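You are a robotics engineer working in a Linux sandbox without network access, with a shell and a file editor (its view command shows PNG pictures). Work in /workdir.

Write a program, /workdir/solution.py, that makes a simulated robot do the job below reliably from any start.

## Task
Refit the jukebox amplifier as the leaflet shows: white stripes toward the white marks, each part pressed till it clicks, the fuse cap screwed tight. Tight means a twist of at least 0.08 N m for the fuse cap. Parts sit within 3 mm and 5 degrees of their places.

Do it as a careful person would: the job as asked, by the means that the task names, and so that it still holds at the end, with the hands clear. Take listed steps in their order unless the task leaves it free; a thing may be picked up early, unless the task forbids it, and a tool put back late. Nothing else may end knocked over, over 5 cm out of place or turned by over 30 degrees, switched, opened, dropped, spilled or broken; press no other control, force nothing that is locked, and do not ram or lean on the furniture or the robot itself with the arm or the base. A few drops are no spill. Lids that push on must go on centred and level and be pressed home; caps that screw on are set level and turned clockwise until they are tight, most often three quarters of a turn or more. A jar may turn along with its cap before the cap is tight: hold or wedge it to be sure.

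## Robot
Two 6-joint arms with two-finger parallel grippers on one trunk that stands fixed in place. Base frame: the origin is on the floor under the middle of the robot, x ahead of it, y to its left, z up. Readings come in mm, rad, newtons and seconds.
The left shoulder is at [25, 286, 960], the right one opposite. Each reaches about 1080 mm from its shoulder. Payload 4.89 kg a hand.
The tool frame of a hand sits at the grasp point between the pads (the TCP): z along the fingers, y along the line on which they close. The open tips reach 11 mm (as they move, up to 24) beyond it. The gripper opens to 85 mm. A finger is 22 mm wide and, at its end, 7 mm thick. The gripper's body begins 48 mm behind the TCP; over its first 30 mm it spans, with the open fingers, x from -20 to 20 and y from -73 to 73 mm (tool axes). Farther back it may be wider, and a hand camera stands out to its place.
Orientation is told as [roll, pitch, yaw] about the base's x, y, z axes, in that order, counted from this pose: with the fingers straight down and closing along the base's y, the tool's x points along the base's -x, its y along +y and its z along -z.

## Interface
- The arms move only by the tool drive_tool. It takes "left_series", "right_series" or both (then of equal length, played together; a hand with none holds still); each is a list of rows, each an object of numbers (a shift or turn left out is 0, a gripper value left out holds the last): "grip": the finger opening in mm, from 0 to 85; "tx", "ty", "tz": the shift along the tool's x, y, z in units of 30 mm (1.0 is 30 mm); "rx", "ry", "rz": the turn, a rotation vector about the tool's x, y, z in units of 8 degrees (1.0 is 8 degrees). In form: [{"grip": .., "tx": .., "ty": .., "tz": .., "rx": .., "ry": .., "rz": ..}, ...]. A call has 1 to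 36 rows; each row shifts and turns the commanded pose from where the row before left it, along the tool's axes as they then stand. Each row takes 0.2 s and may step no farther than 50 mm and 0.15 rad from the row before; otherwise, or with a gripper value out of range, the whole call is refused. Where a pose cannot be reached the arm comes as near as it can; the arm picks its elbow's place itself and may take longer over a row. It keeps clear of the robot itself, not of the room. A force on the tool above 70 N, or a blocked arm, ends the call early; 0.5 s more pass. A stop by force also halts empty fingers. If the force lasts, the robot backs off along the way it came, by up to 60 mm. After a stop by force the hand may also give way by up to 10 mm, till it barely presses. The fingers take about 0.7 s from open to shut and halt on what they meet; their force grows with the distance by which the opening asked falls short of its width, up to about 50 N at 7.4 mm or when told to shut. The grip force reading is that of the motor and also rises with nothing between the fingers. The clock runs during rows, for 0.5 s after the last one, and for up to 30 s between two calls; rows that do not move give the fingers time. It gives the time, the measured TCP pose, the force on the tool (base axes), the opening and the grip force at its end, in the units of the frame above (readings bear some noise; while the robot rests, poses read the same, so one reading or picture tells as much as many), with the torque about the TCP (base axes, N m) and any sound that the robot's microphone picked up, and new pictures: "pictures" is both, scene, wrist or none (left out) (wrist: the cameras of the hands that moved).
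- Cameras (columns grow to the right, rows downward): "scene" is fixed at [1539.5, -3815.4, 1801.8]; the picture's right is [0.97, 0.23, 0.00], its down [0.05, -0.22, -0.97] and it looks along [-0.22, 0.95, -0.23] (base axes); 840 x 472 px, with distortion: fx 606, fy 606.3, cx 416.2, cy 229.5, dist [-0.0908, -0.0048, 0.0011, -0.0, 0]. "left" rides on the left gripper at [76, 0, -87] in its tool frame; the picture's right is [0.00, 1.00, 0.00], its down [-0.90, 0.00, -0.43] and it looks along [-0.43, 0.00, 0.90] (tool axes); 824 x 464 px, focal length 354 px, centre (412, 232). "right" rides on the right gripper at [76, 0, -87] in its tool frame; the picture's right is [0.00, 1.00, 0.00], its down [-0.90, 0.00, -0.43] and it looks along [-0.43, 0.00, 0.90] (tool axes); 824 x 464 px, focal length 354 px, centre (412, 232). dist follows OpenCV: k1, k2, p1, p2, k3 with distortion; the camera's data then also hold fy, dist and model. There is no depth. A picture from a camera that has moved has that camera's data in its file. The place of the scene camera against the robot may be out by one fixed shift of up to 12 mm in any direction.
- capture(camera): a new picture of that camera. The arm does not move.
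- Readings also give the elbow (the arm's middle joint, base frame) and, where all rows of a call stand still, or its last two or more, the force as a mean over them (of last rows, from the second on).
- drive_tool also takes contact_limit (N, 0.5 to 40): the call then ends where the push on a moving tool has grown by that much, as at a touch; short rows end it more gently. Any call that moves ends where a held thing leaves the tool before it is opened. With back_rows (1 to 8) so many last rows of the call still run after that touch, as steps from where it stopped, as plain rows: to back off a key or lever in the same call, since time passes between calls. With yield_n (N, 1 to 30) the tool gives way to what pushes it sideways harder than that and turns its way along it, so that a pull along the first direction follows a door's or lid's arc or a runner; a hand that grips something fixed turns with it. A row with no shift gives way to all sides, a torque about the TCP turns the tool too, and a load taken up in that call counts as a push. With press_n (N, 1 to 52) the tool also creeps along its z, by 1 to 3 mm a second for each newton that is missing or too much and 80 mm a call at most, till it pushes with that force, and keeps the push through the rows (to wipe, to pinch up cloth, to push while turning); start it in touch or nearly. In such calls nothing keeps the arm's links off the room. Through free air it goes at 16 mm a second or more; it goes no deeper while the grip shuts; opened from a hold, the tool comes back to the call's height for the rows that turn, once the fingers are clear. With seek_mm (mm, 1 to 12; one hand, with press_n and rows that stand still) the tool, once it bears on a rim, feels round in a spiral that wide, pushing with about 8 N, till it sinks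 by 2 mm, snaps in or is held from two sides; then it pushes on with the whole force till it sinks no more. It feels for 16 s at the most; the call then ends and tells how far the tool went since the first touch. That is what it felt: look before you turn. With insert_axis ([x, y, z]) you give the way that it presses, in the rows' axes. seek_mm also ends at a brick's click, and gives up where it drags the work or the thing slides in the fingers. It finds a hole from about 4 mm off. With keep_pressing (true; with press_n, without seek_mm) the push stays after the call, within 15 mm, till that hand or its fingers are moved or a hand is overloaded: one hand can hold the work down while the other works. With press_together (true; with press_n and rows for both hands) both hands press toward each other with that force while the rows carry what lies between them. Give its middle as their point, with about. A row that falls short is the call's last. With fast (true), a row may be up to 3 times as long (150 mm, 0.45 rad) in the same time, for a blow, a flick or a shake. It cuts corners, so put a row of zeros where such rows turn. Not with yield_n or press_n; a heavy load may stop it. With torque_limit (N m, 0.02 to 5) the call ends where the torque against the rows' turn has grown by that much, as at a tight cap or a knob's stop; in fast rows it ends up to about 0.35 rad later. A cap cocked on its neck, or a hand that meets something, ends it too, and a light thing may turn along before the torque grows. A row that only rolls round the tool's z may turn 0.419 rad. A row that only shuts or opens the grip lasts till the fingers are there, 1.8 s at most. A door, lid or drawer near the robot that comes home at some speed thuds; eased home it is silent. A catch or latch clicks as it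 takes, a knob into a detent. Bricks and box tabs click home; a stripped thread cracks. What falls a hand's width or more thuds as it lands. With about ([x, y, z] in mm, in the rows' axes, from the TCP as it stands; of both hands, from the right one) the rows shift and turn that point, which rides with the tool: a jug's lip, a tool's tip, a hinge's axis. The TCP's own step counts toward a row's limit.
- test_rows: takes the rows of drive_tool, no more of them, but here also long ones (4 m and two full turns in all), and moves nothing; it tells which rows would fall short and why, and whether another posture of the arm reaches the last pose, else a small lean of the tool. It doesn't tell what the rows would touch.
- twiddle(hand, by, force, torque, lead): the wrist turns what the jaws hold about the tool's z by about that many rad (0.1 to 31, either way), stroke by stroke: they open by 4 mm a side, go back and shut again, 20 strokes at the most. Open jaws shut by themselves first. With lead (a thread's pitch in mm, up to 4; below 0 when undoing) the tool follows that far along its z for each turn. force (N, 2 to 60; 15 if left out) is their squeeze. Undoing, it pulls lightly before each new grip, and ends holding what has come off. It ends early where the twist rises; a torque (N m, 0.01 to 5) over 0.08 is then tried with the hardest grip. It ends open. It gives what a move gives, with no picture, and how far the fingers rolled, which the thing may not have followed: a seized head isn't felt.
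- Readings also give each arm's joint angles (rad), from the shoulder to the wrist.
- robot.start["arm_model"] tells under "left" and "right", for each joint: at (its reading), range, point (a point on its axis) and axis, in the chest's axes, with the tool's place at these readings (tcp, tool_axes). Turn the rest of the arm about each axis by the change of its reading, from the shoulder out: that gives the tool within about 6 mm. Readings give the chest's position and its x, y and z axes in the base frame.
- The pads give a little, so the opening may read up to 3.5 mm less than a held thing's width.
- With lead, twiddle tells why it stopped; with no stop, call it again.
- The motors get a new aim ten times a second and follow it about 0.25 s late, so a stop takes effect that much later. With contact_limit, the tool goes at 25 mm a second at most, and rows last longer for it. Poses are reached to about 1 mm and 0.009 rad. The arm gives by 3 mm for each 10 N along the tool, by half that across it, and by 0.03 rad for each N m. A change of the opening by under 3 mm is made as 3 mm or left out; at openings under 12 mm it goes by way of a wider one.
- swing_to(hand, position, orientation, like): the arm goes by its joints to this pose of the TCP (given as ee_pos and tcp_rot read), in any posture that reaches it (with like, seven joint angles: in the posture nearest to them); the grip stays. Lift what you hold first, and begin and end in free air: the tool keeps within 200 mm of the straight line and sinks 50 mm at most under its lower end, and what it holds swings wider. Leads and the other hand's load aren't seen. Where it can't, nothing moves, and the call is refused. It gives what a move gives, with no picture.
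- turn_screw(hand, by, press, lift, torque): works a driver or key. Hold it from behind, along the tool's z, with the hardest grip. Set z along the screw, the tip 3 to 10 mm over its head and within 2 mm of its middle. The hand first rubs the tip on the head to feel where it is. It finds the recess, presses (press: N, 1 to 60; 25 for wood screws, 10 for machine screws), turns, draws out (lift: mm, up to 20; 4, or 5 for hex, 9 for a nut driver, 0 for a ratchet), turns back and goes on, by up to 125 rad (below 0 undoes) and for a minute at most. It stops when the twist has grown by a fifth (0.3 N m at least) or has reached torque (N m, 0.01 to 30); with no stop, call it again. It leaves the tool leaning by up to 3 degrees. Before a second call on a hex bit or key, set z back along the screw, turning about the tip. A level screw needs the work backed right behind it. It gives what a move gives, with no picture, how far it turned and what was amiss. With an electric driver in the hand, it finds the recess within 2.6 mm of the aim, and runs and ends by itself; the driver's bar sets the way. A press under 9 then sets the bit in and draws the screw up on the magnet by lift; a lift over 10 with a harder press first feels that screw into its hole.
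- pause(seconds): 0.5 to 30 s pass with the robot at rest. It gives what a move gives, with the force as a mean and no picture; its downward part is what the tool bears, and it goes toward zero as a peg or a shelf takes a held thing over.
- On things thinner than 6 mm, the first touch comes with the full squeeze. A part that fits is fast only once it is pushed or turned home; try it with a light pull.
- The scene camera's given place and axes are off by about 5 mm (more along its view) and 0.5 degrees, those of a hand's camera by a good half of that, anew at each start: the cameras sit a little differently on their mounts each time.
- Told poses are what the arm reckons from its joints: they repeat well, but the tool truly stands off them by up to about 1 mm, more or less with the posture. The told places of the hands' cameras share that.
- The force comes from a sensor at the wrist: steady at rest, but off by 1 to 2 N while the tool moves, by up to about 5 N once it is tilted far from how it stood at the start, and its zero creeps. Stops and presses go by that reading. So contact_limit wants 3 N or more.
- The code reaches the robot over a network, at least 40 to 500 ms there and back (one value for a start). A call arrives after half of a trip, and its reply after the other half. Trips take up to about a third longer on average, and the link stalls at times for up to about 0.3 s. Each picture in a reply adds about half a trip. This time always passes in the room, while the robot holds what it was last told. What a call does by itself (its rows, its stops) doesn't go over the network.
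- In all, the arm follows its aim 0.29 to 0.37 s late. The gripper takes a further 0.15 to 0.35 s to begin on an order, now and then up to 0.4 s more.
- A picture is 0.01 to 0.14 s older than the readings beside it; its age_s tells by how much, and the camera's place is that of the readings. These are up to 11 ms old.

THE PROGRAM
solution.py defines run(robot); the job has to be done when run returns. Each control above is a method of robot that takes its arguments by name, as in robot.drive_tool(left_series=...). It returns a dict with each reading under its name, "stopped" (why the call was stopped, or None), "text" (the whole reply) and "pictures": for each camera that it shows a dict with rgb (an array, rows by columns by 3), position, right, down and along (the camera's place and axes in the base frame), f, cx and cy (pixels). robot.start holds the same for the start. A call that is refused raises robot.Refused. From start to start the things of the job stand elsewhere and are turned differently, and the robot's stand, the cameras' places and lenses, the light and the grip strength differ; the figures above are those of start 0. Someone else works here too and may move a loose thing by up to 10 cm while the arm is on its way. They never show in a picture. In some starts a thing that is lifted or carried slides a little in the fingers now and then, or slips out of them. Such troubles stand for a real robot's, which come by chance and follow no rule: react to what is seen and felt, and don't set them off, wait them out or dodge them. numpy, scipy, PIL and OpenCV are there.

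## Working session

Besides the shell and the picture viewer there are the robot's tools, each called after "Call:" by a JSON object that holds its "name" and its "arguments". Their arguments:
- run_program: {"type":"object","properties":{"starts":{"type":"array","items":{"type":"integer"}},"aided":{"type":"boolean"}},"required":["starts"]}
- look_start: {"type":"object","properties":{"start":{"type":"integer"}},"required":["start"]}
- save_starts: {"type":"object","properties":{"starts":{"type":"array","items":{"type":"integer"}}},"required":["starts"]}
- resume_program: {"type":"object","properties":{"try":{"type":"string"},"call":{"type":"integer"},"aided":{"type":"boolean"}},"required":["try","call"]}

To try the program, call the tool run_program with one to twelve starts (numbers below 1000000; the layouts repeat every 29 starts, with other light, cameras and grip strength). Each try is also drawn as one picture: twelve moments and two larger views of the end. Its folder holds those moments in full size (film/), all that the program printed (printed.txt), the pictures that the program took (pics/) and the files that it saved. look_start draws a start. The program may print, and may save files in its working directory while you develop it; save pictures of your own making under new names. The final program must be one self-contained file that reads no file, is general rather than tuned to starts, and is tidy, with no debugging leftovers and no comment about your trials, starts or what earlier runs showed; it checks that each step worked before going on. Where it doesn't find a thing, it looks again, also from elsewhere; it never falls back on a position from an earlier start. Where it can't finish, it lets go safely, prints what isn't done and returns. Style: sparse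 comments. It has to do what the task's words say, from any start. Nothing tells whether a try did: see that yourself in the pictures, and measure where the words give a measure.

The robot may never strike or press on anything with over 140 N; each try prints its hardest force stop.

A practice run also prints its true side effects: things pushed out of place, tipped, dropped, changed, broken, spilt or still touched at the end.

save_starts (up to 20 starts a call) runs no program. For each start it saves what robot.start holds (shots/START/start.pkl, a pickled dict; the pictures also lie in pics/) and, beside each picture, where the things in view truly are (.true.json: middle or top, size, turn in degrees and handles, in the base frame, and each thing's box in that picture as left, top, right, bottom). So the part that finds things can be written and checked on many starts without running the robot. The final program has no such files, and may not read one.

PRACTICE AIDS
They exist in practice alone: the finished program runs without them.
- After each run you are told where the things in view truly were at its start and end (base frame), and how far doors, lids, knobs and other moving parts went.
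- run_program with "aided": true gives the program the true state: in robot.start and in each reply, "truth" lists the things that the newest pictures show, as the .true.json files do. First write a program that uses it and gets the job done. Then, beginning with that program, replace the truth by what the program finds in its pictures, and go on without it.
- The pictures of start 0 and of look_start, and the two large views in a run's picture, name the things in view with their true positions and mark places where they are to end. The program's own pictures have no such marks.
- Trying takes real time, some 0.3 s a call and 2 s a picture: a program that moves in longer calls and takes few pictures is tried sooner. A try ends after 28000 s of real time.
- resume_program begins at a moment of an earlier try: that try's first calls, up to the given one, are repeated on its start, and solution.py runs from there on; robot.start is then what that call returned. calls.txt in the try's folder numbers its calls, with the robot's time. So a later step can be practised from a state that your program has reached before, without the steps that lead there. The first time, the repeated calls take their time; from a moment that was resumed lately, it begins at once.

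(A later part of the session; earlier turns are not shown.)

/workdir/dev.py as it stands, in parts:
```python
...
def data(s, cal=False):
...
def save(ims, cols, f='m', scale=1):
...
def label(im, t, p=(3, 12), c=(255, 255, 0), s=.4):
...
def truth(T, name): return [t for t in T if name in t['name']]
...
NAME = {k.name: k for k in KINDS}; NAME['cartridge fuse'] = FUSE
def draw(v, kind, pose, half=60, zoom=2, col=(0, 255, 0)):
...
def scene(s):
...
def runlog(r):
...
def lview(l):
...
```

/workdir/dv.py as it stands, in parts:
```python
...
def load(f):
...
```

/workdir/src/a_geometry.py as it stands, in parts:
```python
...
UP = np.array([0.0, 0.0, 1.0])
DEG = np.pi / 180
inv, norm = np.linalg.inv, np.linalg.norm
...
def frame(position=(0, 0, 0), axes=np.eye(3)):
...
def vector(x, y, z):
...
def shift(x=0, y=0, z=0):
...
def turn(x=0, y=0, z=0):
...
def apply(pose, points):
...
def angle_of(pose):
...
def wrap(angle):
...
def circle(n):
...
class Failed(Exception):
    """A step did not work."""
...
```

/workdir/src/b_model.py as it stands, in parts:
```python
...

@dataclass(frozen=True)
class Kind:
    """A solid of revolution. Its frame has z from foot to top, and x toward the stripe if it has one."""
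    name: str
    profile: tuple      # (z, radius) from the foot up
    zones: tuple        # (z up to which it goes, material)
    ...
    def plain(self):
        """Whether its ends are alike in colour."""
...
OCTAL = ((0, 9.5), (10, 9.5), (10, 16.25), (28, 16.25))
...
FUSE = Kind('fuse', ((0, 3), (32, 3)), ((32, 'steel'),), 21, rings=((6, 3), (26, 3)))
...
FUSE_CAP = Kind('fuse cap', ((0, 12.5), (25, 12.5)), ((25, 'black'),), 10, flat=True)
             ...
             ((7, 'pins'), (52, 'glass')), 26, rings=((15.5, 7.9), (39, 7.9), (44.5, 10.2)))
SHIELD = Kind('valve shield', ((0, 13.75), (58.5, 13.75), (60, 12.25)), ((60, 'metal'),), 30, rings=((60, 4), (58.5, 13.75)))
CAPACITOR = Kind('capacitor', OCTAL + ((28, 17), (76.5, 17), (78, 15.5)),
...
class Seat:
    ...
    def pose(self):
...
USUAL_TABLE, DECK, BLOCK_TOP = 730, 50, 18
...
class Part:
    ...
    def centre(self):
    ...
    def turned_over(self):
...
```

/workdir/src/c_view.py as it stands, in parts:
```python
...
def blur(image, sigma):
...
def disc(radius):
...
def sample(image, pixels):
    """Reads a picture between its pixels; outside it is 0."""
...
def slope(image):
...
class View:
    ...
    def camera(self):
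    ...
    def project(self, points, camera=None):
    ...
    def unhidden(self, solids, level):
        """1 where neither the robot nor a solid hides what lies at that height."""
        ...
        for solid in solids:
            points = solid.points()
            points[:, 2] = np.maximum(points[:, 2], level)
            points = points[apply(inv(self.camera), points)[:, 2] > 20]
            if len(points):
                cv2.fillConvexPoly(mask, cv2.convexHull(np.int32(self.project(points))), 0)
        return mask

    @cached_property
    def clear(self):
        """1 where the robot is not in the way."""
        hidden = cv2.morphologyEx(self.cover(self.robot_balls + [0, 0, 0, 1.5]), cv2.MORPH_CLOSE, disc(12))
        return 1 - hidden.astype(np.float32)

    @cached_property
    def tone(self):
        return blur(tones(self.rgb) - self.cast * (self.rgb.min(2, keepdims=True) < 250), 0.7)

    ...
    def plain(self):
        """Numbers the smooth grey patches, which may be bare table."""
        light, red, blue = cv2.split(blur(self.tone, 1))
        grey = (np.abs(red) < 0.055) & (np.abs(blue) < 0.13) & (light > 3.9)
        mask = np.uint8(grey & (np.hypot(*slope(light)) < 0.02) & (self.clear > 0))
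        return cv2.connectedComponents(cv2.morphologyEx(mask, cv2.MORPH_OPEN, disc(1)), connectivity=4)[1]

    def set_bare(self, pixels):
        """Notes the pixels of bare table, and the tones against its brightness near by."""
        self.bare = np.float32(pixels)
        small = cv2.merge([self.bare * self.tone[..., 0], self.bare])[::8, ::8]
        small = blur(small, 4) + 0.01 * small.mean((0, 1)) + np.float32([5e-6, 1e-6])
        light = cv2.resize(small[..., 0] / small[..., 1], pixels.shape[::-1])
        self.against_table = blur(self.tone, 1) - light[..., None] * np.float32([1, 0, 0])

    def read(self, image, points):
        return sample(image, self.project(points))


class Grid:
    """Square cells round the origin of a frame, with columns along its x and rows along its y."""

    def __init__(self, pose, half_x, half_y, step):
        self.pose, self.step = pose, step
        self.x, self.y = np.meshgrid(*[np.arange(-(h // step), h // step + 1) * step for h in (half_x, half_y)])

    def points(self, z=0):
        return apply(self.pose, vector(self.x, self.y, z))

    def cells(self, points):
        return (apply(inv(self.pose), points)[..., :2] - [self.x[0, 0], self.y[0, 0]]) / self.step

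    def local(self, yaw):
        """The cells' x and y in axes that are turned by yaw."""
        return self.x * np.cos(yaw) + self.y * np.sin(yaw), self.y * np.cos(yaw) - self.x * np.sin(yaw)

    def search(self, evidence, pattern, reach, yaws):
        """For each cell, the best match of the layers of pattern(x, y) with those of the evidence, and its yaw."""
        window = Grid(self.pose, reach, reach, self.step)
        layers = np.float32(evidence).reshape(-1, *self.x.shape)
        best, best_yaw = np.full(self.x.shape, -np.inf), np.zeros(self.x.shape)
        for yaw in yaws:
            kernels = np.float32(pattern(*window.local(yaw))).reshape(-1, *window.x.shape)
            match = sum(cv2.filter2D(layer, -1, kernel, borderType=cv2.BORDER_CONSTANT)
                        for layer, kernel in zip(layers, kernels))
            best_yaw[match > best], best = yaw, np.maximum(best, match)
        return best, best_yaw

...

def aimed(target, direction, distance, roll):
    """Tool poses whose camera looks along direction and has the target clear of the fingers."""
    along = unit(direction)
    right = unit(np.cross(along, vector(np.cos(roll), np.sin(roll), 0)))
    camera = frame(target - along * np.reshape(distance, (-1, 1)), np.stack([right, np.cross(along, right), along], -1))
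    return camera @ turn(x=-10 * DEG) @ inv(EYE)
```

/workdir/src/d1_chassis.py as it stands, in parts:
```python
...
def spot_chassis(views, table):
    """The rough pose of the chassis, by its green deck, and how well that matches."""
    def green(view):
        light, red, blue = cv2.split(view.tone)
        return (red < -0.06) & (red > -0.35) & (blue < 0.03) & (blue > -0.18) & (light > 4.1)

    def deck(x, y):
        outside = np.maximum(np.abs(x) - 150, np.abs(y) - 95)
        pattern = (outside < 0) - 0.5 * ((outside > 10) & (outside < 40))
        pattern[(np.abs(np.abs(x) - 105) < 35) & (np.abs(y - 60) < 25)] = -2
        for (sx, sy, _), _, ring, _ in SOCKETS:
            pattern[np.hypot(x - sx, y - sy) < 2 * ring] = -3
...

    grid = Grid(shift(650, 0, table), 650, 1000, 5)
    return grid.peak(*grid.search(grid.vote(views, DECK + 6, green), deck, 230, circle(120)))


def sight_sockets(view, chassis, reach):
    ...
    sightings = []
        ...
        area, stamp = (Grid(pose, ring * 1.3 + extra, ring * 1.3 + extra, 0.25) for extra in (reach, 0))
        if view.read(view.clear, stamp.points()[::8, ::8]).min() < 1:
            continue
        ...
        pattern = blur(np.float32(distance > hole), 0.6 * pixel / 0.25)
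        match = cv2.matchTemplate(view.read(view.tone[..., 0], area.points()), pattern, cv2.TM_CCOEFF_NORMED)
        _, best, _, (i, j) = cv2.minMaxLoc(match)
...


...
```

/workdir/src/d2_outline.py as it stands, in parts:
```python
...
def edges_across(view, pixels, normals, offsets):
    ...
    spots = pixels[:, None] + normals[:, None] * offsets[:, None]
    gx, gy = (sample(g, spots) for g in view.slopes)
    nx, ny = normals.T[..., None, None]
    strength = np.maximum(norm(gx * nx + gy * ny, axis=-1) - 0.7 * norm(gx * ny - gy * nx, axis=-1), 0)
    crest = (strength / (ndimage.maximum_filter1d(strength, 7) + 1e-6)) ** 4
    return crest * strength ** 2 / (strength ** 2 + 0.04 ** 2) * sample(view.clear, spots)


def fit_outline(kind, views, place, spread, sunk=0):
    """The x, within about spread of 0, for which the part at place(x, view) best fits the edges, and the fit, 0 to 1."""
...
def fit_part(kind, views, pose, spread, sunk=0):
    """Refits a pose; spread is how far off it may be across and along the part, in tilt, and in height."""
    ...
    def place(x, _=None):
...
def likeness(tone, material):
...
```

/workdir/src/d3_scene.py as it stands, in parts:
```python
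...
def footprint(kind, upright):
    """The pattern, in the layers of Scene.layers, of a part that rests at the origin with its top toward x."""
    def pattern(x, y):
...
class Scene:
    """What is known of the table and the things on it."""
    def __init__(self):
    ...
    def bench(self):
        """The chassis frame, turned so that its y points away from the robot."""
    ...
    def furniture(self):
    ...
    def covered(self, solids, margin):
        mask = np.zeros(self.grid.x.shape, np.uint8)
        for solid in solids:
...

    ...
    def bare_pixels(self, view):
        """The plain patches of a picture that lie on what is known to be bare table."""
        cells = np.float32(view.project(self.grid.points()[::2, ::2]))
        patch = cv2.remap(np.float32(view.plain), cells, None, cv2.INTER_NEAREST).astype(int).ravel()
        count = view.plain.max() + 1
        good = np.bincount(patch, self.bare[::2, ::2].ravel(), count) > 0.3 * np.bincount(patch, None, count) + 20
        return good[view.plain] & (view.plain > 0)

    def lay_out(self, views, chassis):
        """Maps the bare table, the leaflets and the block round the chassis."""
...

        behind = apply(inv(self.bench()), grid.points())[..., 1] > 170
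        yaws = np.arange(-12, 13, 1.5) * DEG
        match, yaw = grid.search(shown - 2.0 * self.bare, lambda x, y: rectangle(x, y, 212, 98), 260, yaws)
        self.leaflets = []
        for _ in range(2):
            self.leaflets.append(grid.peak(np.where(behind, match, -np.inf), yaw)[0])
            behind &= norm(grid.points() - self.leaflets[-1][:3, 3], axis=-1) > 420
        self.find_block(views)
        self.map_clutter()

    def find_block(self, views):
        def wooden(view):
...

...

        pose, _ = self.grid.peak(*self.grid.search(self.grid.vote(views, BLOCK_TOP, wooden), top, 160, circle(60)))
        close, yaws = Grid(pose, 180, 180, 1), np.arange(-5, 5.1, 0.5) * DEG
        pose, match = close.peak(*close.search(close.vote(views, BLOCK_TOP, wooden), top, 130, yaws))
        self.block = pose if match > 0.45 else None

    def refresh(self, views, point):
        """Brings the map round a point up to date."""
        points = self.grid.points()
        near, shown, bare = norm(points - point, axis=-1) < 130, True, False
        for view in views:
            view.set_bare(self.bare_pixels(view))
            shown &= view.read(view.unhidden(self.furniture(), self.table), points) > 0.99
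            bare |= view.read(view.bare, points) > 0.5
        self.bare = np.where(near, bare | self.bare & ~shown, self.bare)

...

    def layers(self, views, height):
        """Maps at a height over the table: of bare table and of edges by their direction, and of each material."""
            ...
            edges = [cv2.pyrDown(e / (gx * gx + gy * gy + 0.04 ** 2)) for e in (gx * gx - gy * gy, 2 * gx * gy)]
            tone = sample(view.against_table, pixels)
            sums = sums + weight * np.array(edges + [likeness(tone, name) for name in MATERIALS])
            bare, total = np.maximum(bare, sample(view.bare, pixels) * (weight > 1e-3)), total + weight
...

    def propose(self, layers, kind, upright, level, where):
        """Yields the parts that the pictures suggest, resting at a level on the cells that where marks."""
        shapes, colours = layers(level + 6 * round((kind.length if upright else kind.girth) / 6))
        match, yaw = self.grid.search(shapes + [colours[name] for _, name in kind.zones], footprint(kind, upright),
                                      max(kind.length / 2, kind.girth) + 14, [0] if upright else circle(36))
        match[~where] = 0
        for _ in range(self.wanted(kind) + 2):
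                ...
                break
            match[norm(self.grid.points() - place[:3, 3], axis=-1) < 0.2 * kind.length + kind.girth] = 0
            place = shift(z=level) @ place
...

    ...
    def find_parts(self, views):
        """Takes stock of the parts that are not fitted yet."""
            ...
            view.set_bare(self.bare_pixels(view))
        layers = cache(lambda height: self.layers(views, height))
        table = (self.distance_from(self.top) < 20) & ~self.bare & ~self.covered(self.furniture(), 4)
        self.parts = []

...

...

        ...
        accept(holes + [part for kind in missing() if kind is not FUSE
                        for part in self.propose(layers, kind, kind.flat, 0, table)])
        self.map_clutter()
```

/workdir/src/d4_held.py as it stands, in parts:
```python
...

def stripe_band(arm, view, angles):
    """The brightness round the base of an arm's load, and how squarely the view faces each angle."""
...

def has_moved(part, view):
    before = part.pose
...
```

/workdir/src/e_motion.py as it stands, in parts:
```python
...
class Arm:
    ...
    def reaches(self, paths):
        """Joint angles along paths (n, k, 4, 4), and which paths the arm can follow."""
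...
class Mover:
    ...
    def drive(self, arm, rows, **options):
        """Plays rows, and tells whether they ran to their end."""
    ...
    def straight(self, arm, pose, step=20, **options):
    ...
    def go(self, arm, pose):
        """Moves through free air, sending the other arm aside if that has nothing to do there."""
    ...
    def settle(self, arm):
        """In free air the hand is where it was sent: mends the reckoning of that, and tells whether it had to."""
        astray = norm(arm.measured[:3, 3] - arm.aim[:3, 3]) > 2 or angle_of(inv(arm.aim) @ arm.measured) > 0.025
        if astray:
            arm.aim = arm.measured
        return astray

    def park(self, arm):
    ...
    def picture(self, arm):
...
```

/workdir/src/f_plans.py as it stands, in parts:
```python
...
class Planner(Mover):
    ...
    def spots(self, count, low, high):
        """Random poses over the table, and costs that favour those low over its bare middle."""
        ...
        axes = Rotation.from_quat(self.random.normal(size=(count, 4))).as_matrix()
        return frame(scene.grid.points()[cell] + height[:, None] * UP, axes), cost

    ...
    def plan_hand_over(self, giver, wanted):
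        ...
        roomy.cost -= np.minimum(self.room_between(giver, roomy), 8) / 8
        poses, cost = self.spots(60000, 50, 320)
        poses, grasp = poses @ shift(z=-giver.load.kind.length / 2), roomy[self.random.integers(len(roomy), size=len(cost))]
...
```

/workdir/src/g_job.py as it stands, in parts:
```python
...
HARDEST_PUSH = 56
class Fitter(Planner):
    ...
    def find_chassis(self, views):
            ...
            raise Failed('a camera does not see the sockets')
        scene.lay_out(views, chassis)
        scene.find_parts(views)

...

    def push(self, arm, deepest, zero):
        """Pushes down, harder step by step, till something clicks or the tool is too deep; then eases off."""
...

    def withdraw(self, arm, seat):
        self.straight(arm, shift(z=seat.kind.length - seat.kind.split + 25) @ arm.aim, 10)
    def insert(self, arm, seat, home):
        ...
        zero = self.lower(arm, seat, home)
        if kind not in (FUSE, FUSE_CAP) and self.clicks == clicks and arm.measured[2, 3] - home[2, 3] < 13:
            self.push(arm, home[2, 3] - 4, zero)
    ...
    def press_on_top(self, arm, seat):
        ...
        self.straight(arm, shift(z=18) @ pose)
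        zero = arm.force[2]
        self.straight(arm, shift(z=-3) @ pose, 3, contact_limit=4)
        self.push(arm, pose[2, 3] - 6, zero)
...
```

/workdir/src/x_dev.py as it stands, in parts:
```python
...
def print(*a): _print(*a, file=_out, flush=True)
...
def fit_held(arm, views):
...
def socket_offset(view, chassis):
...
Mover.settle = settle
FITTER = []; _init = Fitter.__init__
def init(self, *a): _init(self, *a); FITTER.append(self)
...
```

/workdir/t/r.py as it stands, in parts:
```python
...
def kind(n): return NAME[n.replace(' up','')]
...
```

```bash
cd /workdir && cut -c1-150 runs/023_start19/trace.txt | grep -v "^locate\|ASTRAY" | tail -n +2 | grep "stripe\|inspect\|sockets\|lower\|push\|fit \|snap\|: \|drag" | head -50; ls runs/023_start2 runs/023_start5; cat > t/f.py <<'EOF'
from dev import *
ims=[]
for r in ('023_start28','023_start19'):
  d,L=runlog(r)
  for l in L:
    if l['tag'][-1]=='inspect':
        v=lview(l); h,(k,p,w)=list(l['loads'].items())[0]; pose=v.tools[h]@p
        ims.append(label(draw(v,NAME[k],pose@shift(z=-15),85,1.5,None),'%d %s'%(l['n'],l['tag'][-1])))
save(ims[:24],6)
EOF
./py t/f.py
```

```text
 inspect #113-127 1s left w 33.9 foot [ 0.5  0.  73.5] axis [  0.   -0.  -57.3]
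    sockets [-0.3 -0.1] err [-0.6 -0.2  0.7] tilt 0/0 yaw -138/-51.0
   #132 l {'contact_limit': 3.5} z 868.6 F [0.1, -0.3, -1.1] w 33.9   stopped in row 6 (left hand): the force on the tool changed by as much as was as
   #133 l {'press_n': 12, 'seek_mm': 4} z 865.0 F [-11.6, -4.8, 9.5] w 33.6  [3.3, 0.9, -3.4] None
 lower #128-133 0s z 5.0 F [-11.6  -4.8   9.5]
   #136 l {} z 860.2 F [-13.0, -4.0, 27.0] w 33.9 snap  None
 push #134-139 0s z 0.2 F [-10.2  -4.7   8.9]
fit #93-141 2s ===== capacitor
 inspect #165-179 1s left w 30.0 foot [ 1.   0.7 84.3] axis [ -0.   -0.6 -57.3]
    sockets [-0.2 -0.2] err [-0.2  0.3 -0.2] tilt 1/1 yaw -138/-50.0
   #185 l {'contact_limit': 3.5} z 871.4 F [-0.1, -0.2, 1.4] w 30.0    the force on the tool changed by as much as 
 lower #180-185 0s z 0.7 F [-0.1 -0.2  1.4]
   #188 l {} z 870.3 F [-5.3, 2.4, 26.1] w 30.0 snap  None
 push #186-191 0s z -0.4 F [-3.  -0.3  6.4]
fit #142-193 3s ===== output valve
 inspect #216-231 1s left w 30.0 foot [10.2 -0.5 83. ] axis [ -8.4   0.3 -56.7]
 inspect #253-268 1s left w 30.0 foot [ 8.9  0.4 82.7] axis [ -8.1  -0.2 -56.7]
    sockets [-0.4  0. ] err [-0.5 -0.2  1. ] tilt 0/0 yaw -138/-51.0
   #273 l {'contact_limit': 3.5} z 870.6 F [0.5, -0.5, 0.9] w 30.0    the force on the tool changed by as much as 
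 lower #269-273 0s z 1.0 F [ 0.5 -0.5  0.9]
   #276 l {} z 869.1 F [-3.6, 2.2, 22.4] w 30.0 snap  None
 push #274-279 0s z -0.4 F [-1.3  0.6  7. ]
fit #194-281 5s ===== output valve
 inspect #304-319 1s left w 41.7 foot [ 0.6 -0.2 82.5] axis [ -0.3   0.2 -57.3]
    sockets [ 0.3 -0.3] err [ 0.5 -0.4  1.9] tilt 0/0 yaw -138/-47.0
   #324 l {'contact_limit': 3.5} z 871.2 F [0.4, -0.4, 1.4] w 41.7    the force on the tool changed by as much as 
 lower #320-324 0s z 2.3 F [ 0.4 -0.4  1.4]
   #327 l {} z 870.0 F [-6.4, 2.8, 28.0] w 41.7 snap  None
 push #325-329 0s z 1.1 F [-4.8  0.6  9. ]
fit #282-331 3s ===== tall valve
runs/023_start2:
pics
printed.txt
solution.py
trace.txt

runs/023_start5:
pics
printed.txt
solution.py
trace.txtTraceback (most recent call last):
  File "/workdir/t/f.py", line 6, in <module>
    if l['tag'][-1]=='inspect':
       ~~~~~~~~^^^^
IndexError: tuple index out of range
```

View /workdir/view/m.png

```text
The path /workdir/view/m.png does not exist. Please provide a valid path.
```

```bash
cd /workdir && sed -i "s/l\['tag'\]\[-1\]=='inspect'/l['tag'][-1:]==('inspect',)/" t/f.py; ./py t/f.py; for s in 2 4 5 6 8 10 11 14 23; do echo $s $(ls runs/023_start$s/pics | wc -l) $(wc -l < runs/023_start$s/trace.txt) $(tail -c 200 runs/023_start$s/printed.txt); done
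```

```text
2 42 0
4 42 0
5 42 1
6 42 0
8 42 0
10 42 0
11 42 0
14 42 0
23 42 0
```

View /workdir/view/m.png

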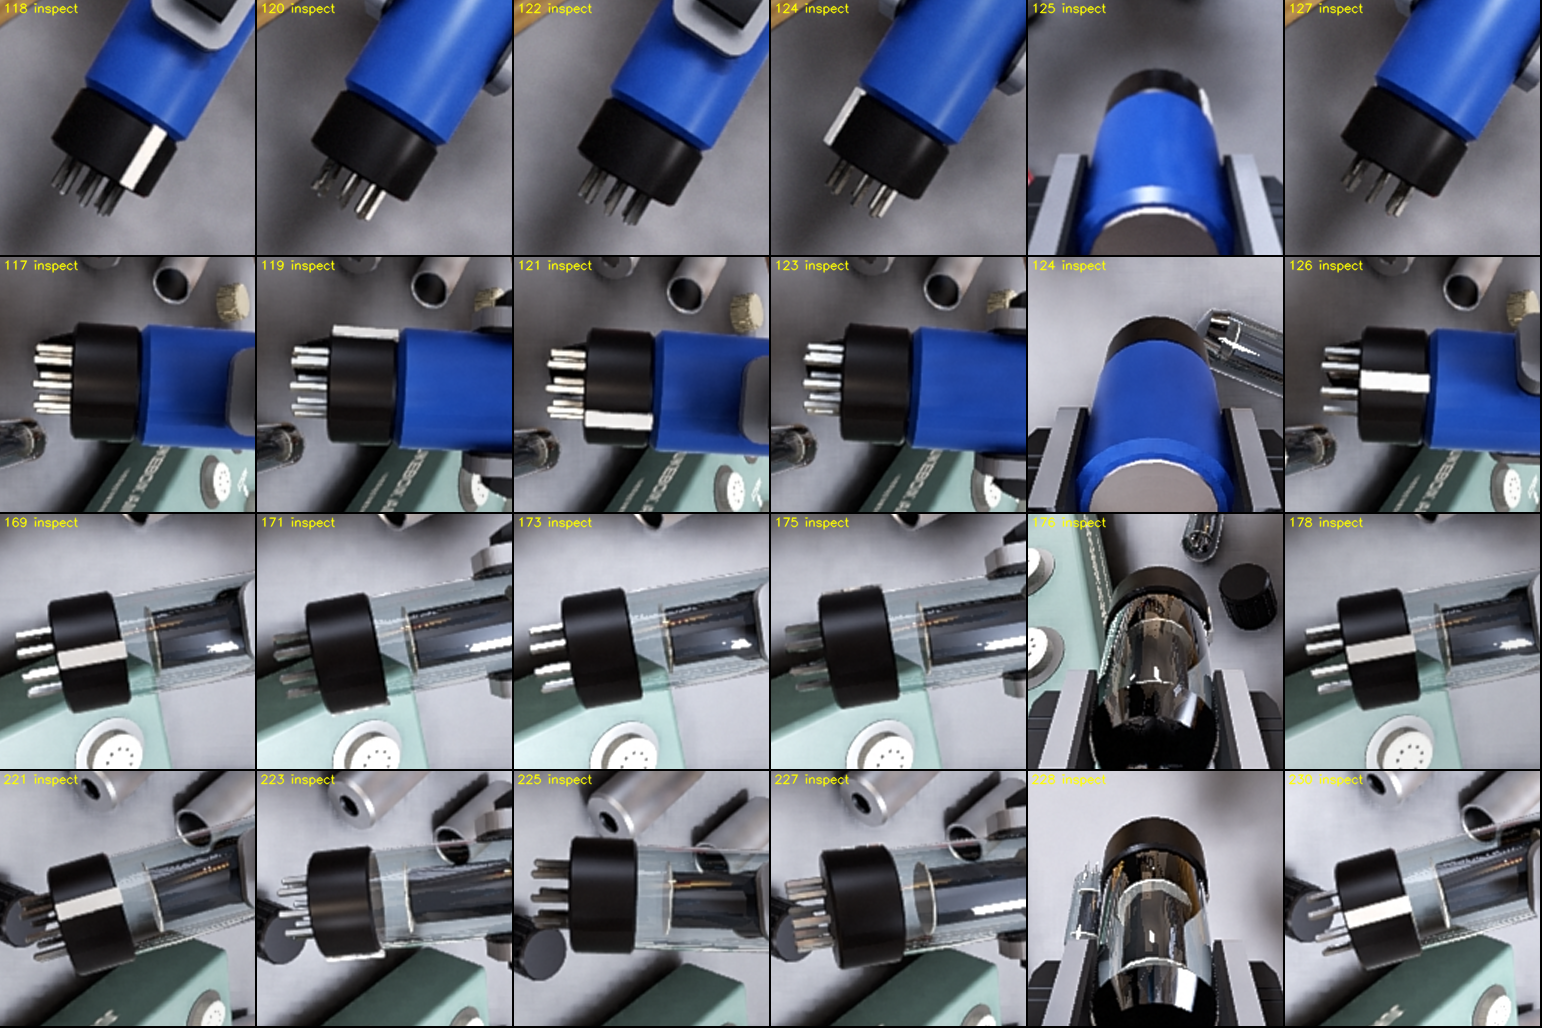

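```bash
cd /workdir && python - <<'EOF'
import re
def sub(p, pairs):
    s=open(p).read()
    for a,b in pairs:
        assert a in s,(p,a); s=s.replace(a,b)
    open(p,'w').write(s)
def cut(p,a,b,new):
    s=open(p).read(); i=s.index(a); j=s.index(b,i) if b else len(s); open(p,'w').write(s[:i]+new+s[j:])
open('/workdir/ed.py','w').write('''def sub(p, *pairs):
    p='/workdir/src/'+p; s=open(p).read()
    for a,b in pairs:
        assert a in s,(p,a); s=s.replace(a,b)
    open(p,'w').write(s)
def cut(p,a,b,new):
    p='/workdir/src/'+p; s=open(p).read(); i=s.index(a); j=s.index(b,i) if b else len(s); open(p,'w').write(s[:i]+new+s[j:])
''')
p='src/c_view.py'
cut(p,"    @cached_property\n    def slopes","    @cached_property\n    def plain","")
cut(p,"    def set_bare(self","class Grid:",'''    def set_bare(self, pixels):
        """Notes the pixels of bare table, and how bright the table is round each place in the picture."""
        self.bare = np.uint8(pixels)
        small = cv2.merge([self.bare * self.tone[..., 0], np.float32(pixels)])[::8, ::8]
        small = blur(small, 4) + 0.01 * small.mean((0, 1)) + np.float32([5e-6, 1e-6])
        self.table_light = small[..., 0] / small[..., 1]

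    def against_table(self):
        tone = blur(self.tone, 1)
        tone[..., 0] -= cv2.resize(self.table_light, self.bare.shape[::-1])
        return tone

    def read(self, image, points):
        return sample(image, self.project(points))

    def flatten(self, image, grid, z=0, between_pixels=cv2.INTER_LINEAR):
        """An image as it falls on the cells of a grid at height z; 0 where they do not show."""
        plane = (inv(self.camera) @ grid.pose @ shift(*grid.corner, z))[:3, [0, 1, 3]] * [grid.step, grid.step, 1]
        lens = np.array([[self.focal, 0, self.centre[0]], [0, self.focal, self.centre[1]], [0, 0, 1]])
        flat = cv2.warpPerspective(image, lens @ plane, grid.shape[::-1], flags=between_pixels | cv2.WARP_INVERSE_MAP)
        rows, columns = np.ogrid[:grid.shape[0], :grid.shape[1]]
        flat[plane[2, 0] * columns < -plane[2, 1] * rows - plane[2, 2]] = 0
        return flat


''')
cut(p,"    def __init__(self, pose, half_x","    def local(self",'''    def __init__(self, pose, half_x, half_y, step):
        self.pose, self.step = pose, step
        xs, ys = (np.arange(-(h // step), h // step + 1, dtype=np.float32) * step for h in (half_x, half_y))
        self.x, self.y, self.corner, self.shape = xs[None], ys[:, None], np.array([xs[0], ys[0]]), (len(ys), len(xs))

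    def point(self, row, column):
        return apply(self.pose, vector(self.x[0, column], self.y[row, 0], 0))

    def cells(self, points):
        return (apply(inv(self.pose), points)[..., :2] - self.corner) / self.step

    def distance(self, point):
        """How far each cell lies from the foot of a point."""
        x, y, _ = np.float32(apply(inv(self.pose), point))
        return np.hypot(self.x - x, self.y - y)

''')
cut(p,"        layers = np.float32(evidence)","def aimed",'''        layers = [np.asarray(layer, np.float32) for layer in evidence]
        best, best_yaw = np.full(self.shape, -np.inf, np.float32), np.zeros(self.shape, np.float32)
        for yaw in yaws:
            kernels = np.float32(pattern(*window.local(yaw))).reshape(-1, *window.shape)
            match = sum(cv2.filter2D(layer, -1, kernel, borderType=cv2.BORDER_CONSTANT)
                        for layer, kernel in zip(layers, kernels))
            best_yaw[match > best], best = yaw, np.maximum(best, match)
        return best, best_yaw

    def peak(self, match, yaw):
        cell = np.unravel_index(match.argmax(), match.shape)
        return frame(self.point(*cell), self.pose[:3, :3]) @ turn(z=yaw[cell]), match[cell]

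    def vote(self, views, z, test):
        """From -1 to 1: how far the views agree that the cells at height z lie in the pixels test(view)."""
        total, seen = 0, 1e-4
        for view in views:
            yes, clear = cv2.split(view.flatten(cv2.merge([view.clear * test(view), view.clear]), self, z))
            total, seen = total + 2 * yes - clear, seen + clear
        return total / seen


''')
sub(p,[("        return cv2.connectedComponents(cv2.morphologyEx(mask, cv2.MORPH_OPEN, disc(1)), connectivity=4)[1]","        return cv2.connectedComponents(cv2.morphologyEx(mask, cv2.MORPH_OPEN, disc(1)), None, 4, cv2.CV_16U)[1]")])
sub('src/d1_chassis.py',[("grid.search(grid.vote(views, DECK + 6, green), deck","grid.search([grid.vote(views, DECK + 6, green)], deck"),
 ("view.read(view.clear, stamp.points()[::8, ::8]).min() < 1","view.flatten(view.clear, stamp).min() < 1"),
 ("view.read(view.tone[..., 0], area.points())","view.flatten(view.tone, area)[..., 0]")])
sub('src/d2_outline.py',[("""    gx, gy = (sample(g, spots) for g in view.slopes)
    nx, ny = normals.T[..., None, None]
    strength = np.maximum(norm(gx * nx + gy * ny, axis=-1) - 0.7 * norm(gx * ny - gy * nx, axis=-1), 0)
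""","""    across, along = (norm((sample(view.tone, spots + step) - sample(view.tone, spots - step)) * [0.5, 0.35, 0.35], axis=-1)
                     for step in (normals[:, None], normals[:, None, ::-1] * [1, -1]))
    strength = np.maximum(across - 0.7 * along, 0)
"""),("        tone = sample(view.against_table, pixels)\n","        tone = sample(view.tone, pixels) - np.outer(sample(view.table_light, np.minimum(pixels / 8, [102, 57])), [1, 0, 0])\n")])
p='src/d3_scene.py'
sub(p,[("np.zeros(self.grid.x.shape, np.uint8)","np.zeros(self.grid.shape, np.uint8)"),
("""        cells = np.float32(view.project(self.grid.points()[::2, ::2]))
        patch = cv2.remap(np.float32(view.plain), cells, None, cv2.INTER_NEAREST).astype(int).ravel()
""","""        patch = view.flatten(view.plain, self.grid, 0, cv2.INTER_NEAREST).ravel()
"""),("self.bare[::2, ::2].ravel(), count) > 0.3 * np.bincount(patch, None, count) + 20","self.bare.ravel(), count) > 0.3 * np.bincount(patch, None, count) + 80"),
("behind = apply(inv(self.bench()), grid.points())[..., 1] > 170","behind = grid.y > 190"),
("grid.search(shown - 2.0 * self.bare,","grid.search([shown - 2.0 * self.bare],"),
("            behind &= norm(grid.points() - self.leaflets[-1][:3, 3], axis=-1) > 420","            behind = behind & (grid.distance(self.leaflets[-1][:3, 3]) > 420)"),
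("self.grid.search(self.grid.vote(views, BLOCK_TOP, wooden), top","self.grid.search([self.grid.vote(views, BLOCK_TOP, wooden)], top"),
("close.search(close.vote(views, BLOCK_TOP, wooden), top","close.search([close.vote(views, BLOCK_TOP, wooden)], top"),
("""        points = self.grid.points()
        near, shown, bare = norm(points - point, axis=-1) < 130, True, False
""","""        near, shown, bare = self.grid.distance(point) < 130, True, False
"""),("view.read(view.unhidden(self.furniture(), self.table), points) > 0.99","view.flatten(view.unhidden(self.furniture(), self.table), self.grid) > 0.99"),
("view.read(view.bare, points) > 0.5","view.flatten(view.bare, self.grid) > 0"),
("match[norm(self.grid.points() - place[:3, 3], axis=-1) <","match[self.grid.distance(place[:3, 3]) <"),
])
cut(p,"    def layers(self","    def propose",'''    def layers(self, views, kind, height):
        """Maps at a height over the table: of bare table, of edges by their direction, and of a kind's materials."""
        grid, fine = self.grid, Grid(self.grid.pose, self.grid.x.max(), self.grid.y.max(), self.grid.step / 2)
        bare, sums, total = 0, np.zeros((2 + len(kind.zones), *grid.shape), np.float32), 1e-3
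        for view in views:
            eye = view.camera[:3, 3]
            above = float(eye[2] - self.table - height)
            weight = (above ** 2 * 300 / (grid.distance(eye) ** 2 + above ** 2) ** 1.5) ** 4
            weight *= view.flatten(view.unhidden(self.furniture(), self.table + height), grid, height)
            gx, gy = slope(view.flatten(view.tone[..., 0], fine, height))
            edges = [cv2.pyrDown(e / (gx * gx + gy * gy + 0.04 ** 2)) for e in (gx * gx - gy * gy, 2 * gx * gy)]
            tone = view.flatten(view.against_table(), grid, height)
            sums += weight * np.array(edges + [likeness(tone, name) for _, name in kind.zones])
            bare, total = np.maximum(bare, view.flatten(view.bare, grid, height) * (weight > 1e-3)), total + weight
        return [bare, *(sums[:2] / total), *(sums[2:] / total * (1 - bare))]

''')
sub(p,[("def propose(self, layers, kind","def propose(self, views, kind"),("""        shapes, colours = layers(level + 6 * round((kind.length if upright else kind.girth) / 6))
        match, yaw = self.grid.search(shapes + [colours[name] for _, name in kind.zones], footprint(kind, upright),
                                      max(kind.length / 2, kind.girth) + 14, [0] if upright else circle(36))
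""","""        layers = self.layers(views, kind, level + (kind.length if upright else kind.girth))
        match, yaw = self.grid.search(layers, footprint(kind, upright), max(kind.length / 2, kind.girth) + 14,
                                      [0] if upright else circle(36))
"""),("        layers = cache(lambda height: self.layers(views, height))\n",""),("self.propose(layers, kind","self.propose(views, kind")])
sub('src/f_plans.py',[("frame(scene.grid.points()[cell] + height[:, None] * UP, axes)","frame(scene.grid.point(*cell) + height[:, None] * UP, axes)"),("self.spots(60000,","self.spots(40000,")])
sub('src/g_job.py',[("        scene.lay_out(views, chassis)\n","        del close\n        scene.lay_out(views, chassis)\n")])
EOF
cat > t/a.py <<'EOF'
from dev import *
import resource
GT=pickle.load(open('data/gt.pkl','rb')); os.makedirs('data/sc',exist_ok=True)
for s in map(int,sys.argv[1:]):
    V,T,C=data(s,True); V=[v for t,v in V if t!='calib']; t0=time.time()
    S=Scene(); S.lay_out(V,C); t1=time.time(); found=set(); S.find_parts(V); bad=[]; e=0
    for p in S.parts:
        g=[i for i,g in enumerate(GT[s]) if NAME[g[0]] is p.kind and norm(np.array(g[4]['centre'])-p.centre)<8]; found|=set(g)
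        if not g: bad.append((p.kind.name,p.centre.round()))
        else: e=max(e,norm(np.array(GT[s][g[0]][4]['centre'])-p.centre))
    print(s,'%.0f+%.0f s, %d MB, err %.1f'%(t1-t0,time.time()-t1,resource.getrusage(0).ru_maxrss/1000,e),[(g[0],g[4]['tilt']) for i,g in enumerate(GT[s]) if i not in found],bad)
    pickle.dump(S,open(f'data/sc/{s}.pkl','wb'))
EOF
./py t/a.py 0; ./py -c "
import resource,cv2,scipy.optimize,scipy.ndimage,scipy.sparse.csgraph,scipy.spatial.transform; print(resource.getrusage(0).ru_maxrss/1000)"
```

```text
0 2+19 s, 238 MB, err 4.7 [] []
93.256
```

```bash
cd /workdir && cat >> dev.py <<'EOF'
def locates(r):
    """(views, kind, survey pose, sunk, truth) for each close look"""
    d, L = runlog(r); out = []
    for a, b in zip(L, L[1:]):
        if a['tag'][-1:] == b['tag'][-1:] == ('locate',) and b['n'] - a['n'] <= 3 and not (out and out[-1][5] is a):
            V = [lview(a), lview(b)]
            k, p, sunk = min(a['parts'], key=lambda p: sum(norm(v.project(apply(p[1], [0, 0, NAME[p[0]].length / 2])) - [412, 170]) for v in V))
            T = truth(a['truth'] + b['truth'], k); c = apply(p, [0, 0, NAME[k].length / 2])
            out.append((V, NAME[k], p, sunk, min(T, key=lambda t: norm(t['centre'] - c)) if T else None, b))
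    for o in out:
        for v in o[0]: v.set_bare(v.plain == np.bincount(v.plain.ravel())[1:].argmax() + 1)
    return out
EOF
cat > t/f.py <<'EOF'
from dev import *
ims=[]
for r in ('023_start28','023_start19'):
  for V,k,p,sunk,t,_ in locates(r):
    if k is SHIELD:
        P,e=max((fit_part(k,V,q,(3,.1,1.5)) for q in (p,Part(k,p).turned_over())),key=lambda f:f[1])
        for v in V: ims.append(label(draw(v,k,P,85,1.5),'%.2f %s'%(e,(Part(k,P).centre-t['centre']).round(1))))
save(ims,6)
EOF
./py t/f.py
```

```text
(no output)
```

View /workdir/view/m.png

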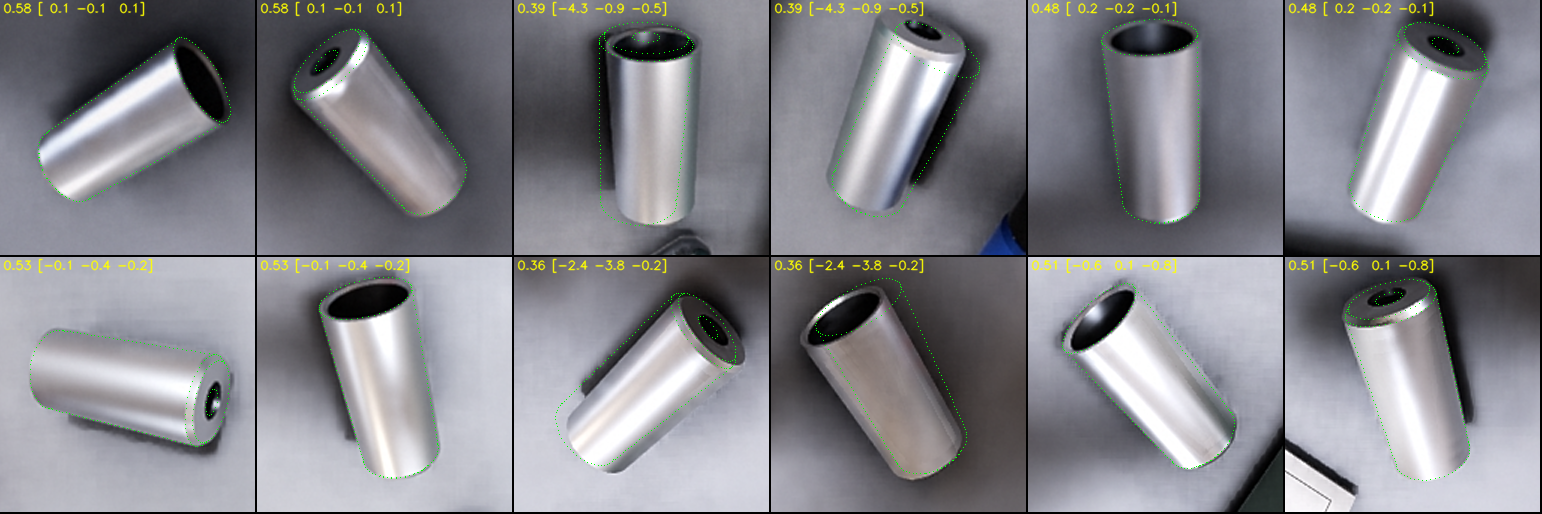

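```bash
cd /workdir && python - <<'EOF'
from ed import *
sub('b_model.py',("rings=((60, 4), (58.5, 13.75))","rings=((0, 12.1), (58.5, 13.75), (60, 4.9))"),
 ("\n\n\n@dataclass(frozen=True)\nclass Seat","\nBASE = Kind('base', OCTAL, ((10, 'pins'), (28, 'black')), 0)\n\n\n@dataclass(frozen=True)\nclass Seat"))
cut('d4_held.py','def stripe_band','def has_moved','''def base_band(arm, view, angles):
    """The brightness round the base of an arm's load at angles from where it faces the camera, and that azimuth."""
    def place(x, _=None):
        return frame(view.camera[:3, :2] @ x) @ view.tools[arm.name] @ arm.load.pose

    pose = place(fit_outline(BASE, [view], place, [1.2, 1.2])[0])
    x, y, _ = apply(inv(pose), view.camera[:3, 3])
    facing = np.arctan2(y, x)
    points = 17 * vector(np.cos(facing + angles), np.sin(facing + angles), 0)[:, None] + np.arange(14, 25)[:, None] * UP
    return np.median(view.read(view.tone, apply(pose, points))[..., 0], axis=1), facing


def find_stripe(arm, views):
    """The azimuth of the stripe. Glints stay put from view to view as the part rolls, and the stripe does not."""
    angles = np.arange(-55, 56) * DEG
    light, facing = map(np.array, zip(*[base_band(arm, view, angles) for view in views]))
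    rise = ndimage.uniform_filter1d(light - np.median(light, axis=0), 13) * np.cos(angles)
    k, i = np.unravel_index(rise.argmax(), rise.shape)
    return facing[k] + angles[i]


def centre_stripe(arm, view):
    """The azimuth of the middle of a stripe that faces the camera."""
    angles = np.arange(-30, 30.1, 0.25) * DEG
    light, facing = base_band(arm, view, angles)
    light = np.exp(light)
    low, high = np.percentile(light, (30, 90))
    white = np.clip((light - low) / (high - low) * 3 - 1, 0, 1)
    if high < 1.5 * low or not 10 < white.sum() / 4 < 26:
        raise Failed('its stripe does not show')
    return facing + np.average(angles, weights=white)


''')
sub('e_motion.py',('''        astray = norm(arm.measured[:3, 3] - arm.aim[:3, 3]) > 2 or angle_of(inv(arm.aim) @ arm.measured) > 0.025
        if astray:
            arm.aim = arm.measured
        return astray
''','''        for _ in range(2):
            if norm(arm.measured[:3, 3] - arm.aim[:3, 3]) < 1.8 and angle_of(inv(arm.aim) @ arm.measured) < 0.02:
                return False
            self.drive(arm, [{}] * 2)
        arm.aim = arm.measured
        return True
'''))
cut('g_job.py','    def push(self','    def withdraw','''    def push(self, arm, deepest, zero, hardest=HARDEST_PUSH):
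        """Pushes down, harder step by step, till something clicks or the tool is too deep; then eases off."""
        clicks = self.clicks
        while self.clicks == clicks and (force := arm.force - zero)[2] < hardest - 3 and arm.measured[2, 3] > deepest:
            if not self.straight(arm, shift(z=-np.clip(0.3 * (hardest - force[2]), 1.5, 5)) @ arm.aim, 2):
                break
        for _ in range(3):
            if (force := arm.force - zero)[2] > 9 or norm(force[:2]) > 6:
                self.straight(arm, shift(*0.12 * force[:2], 0.27 * max(force[2] - 4, 0)) @ arm.aim, 4)

    def lower(self, arm, seat, home):
        """Lets the load down into its seat, feeling for the hole if need be; gives the force reading in free air."""
        top, rest = seat.mouth - seat.z + 15, 5 * (seat.kind is FUSE_CAP)
        self.go(arm, next(pose for pose in shift(z=np.array([max(top, 85), top + 15, top])) @ home
                          if arm.reaches(pose[None, None])[1][0]))
        home[:2, 3] += socket_offset(self.picture(arm), self.scene.chassis)
        self.straight(arm, shift(z=top - 5) @ home)
        self.drive(arm, [{}])
        zero, lag = arm.force, (arm.aim - arm.measured)[:3, 3]
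        self.straight(arm, shift(*lag[:2], rest - 1) @ home, 3, contact_limit=3.5)
        touch = arm.measured[2, 3]
        if touch > home[2, 3] + rest + 3.5 and seat.kind is not FUSE:
            self.push(arm, touch - 2.5, zero, 20)
        if arm.measured[2, 3] > max(home[2, 3] + rest + 3.5, touch - 2.5):
            if self.drive(arm, [{}] * 5, press_n=10, seek_mm=4, insert_axis=list(-home[2, :3])):
                arm.aim = frame((zero - arm.force) * [0.15, 0.15, 0.3]) @ arm.measured
        return zero

''')
sub('g_job.py',("        zero = arm.force[2]\n","        zero = arm.force\n"),("arm.measured[2, 3] - home[2, 3] < 13:","arm.measured[2, 3] - home[2, 3] < seat.mouth - seat.z - 2:"))
sub('x_dev.py',("FITTER = [];","""_centre_stripe = centre_stripe
def centre_stripe(arm, view):
    r = _centre_stripe(arm, view); print('    stripe %.1f' % (r / DEG)); return r
FITTER = [];"""))
EOF
cat > t/g.py <<'EOF'
from dev import *
class A: pass
for r in sys.argv[1:]:
  d,L=runlog(r); G=[l for l in L if l['tag'][-1:]==('inspect',) and NAME[list(l['loads'].values())[0][0]].keyed]
  for i in range(0,len(G)-5,6):
    g=G[i:i+6]; V=[lview(l) for l in g]; h,(k,p,w)=list(g[0]['loads'].items())[0]; a=A(); a.name=h; a.load=Part(NAME[k],p)
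    sc=fit_held(a,V[:5]); f=find_stripe(a,V[:4]); a.load.pose=a.load.pose@turn(z=f)
    try: c=centre_stripe(a,V[5])
    except Failed: c=np.nan
    a.load.pose=a.load.pose@turn(z=np.nan_to_num(c))
    hv=[l for l in L if l['n']>g[-1]['n']][0]
    if hv['tag'][-1]=='lower':
        P=hv['view']['tools'][h]@a.load.pose; t=min(truth(hv['truth'],k),key=lambda t:norm(t['centre']-P[:3,3]))
        print(r,k,'%.2f fine %.1f  yaw err %.1f'%(sc,c/DEG,wrap(np.arctan2(P[1,0],P[0,0])+np.pi/2-t['yaw']*DEG)/DEG))
EOF
./py t/g.py 023_start19 023_start28; ./py t/f.py
```

```text
023_start19 capacitor 0.72 fine 1.1  yaw err -0.7
023_start19 output valve 0.62 fine 0.4  yaw err 0.4
023_start19 output valve 0.64 fine 1.6  yaw err 0.3
023_start19 tall valve 0.62 fine 0.9  yaw err -1.5
023_start28 capacitor 0.65 fine nan  yaw err 3.6
```

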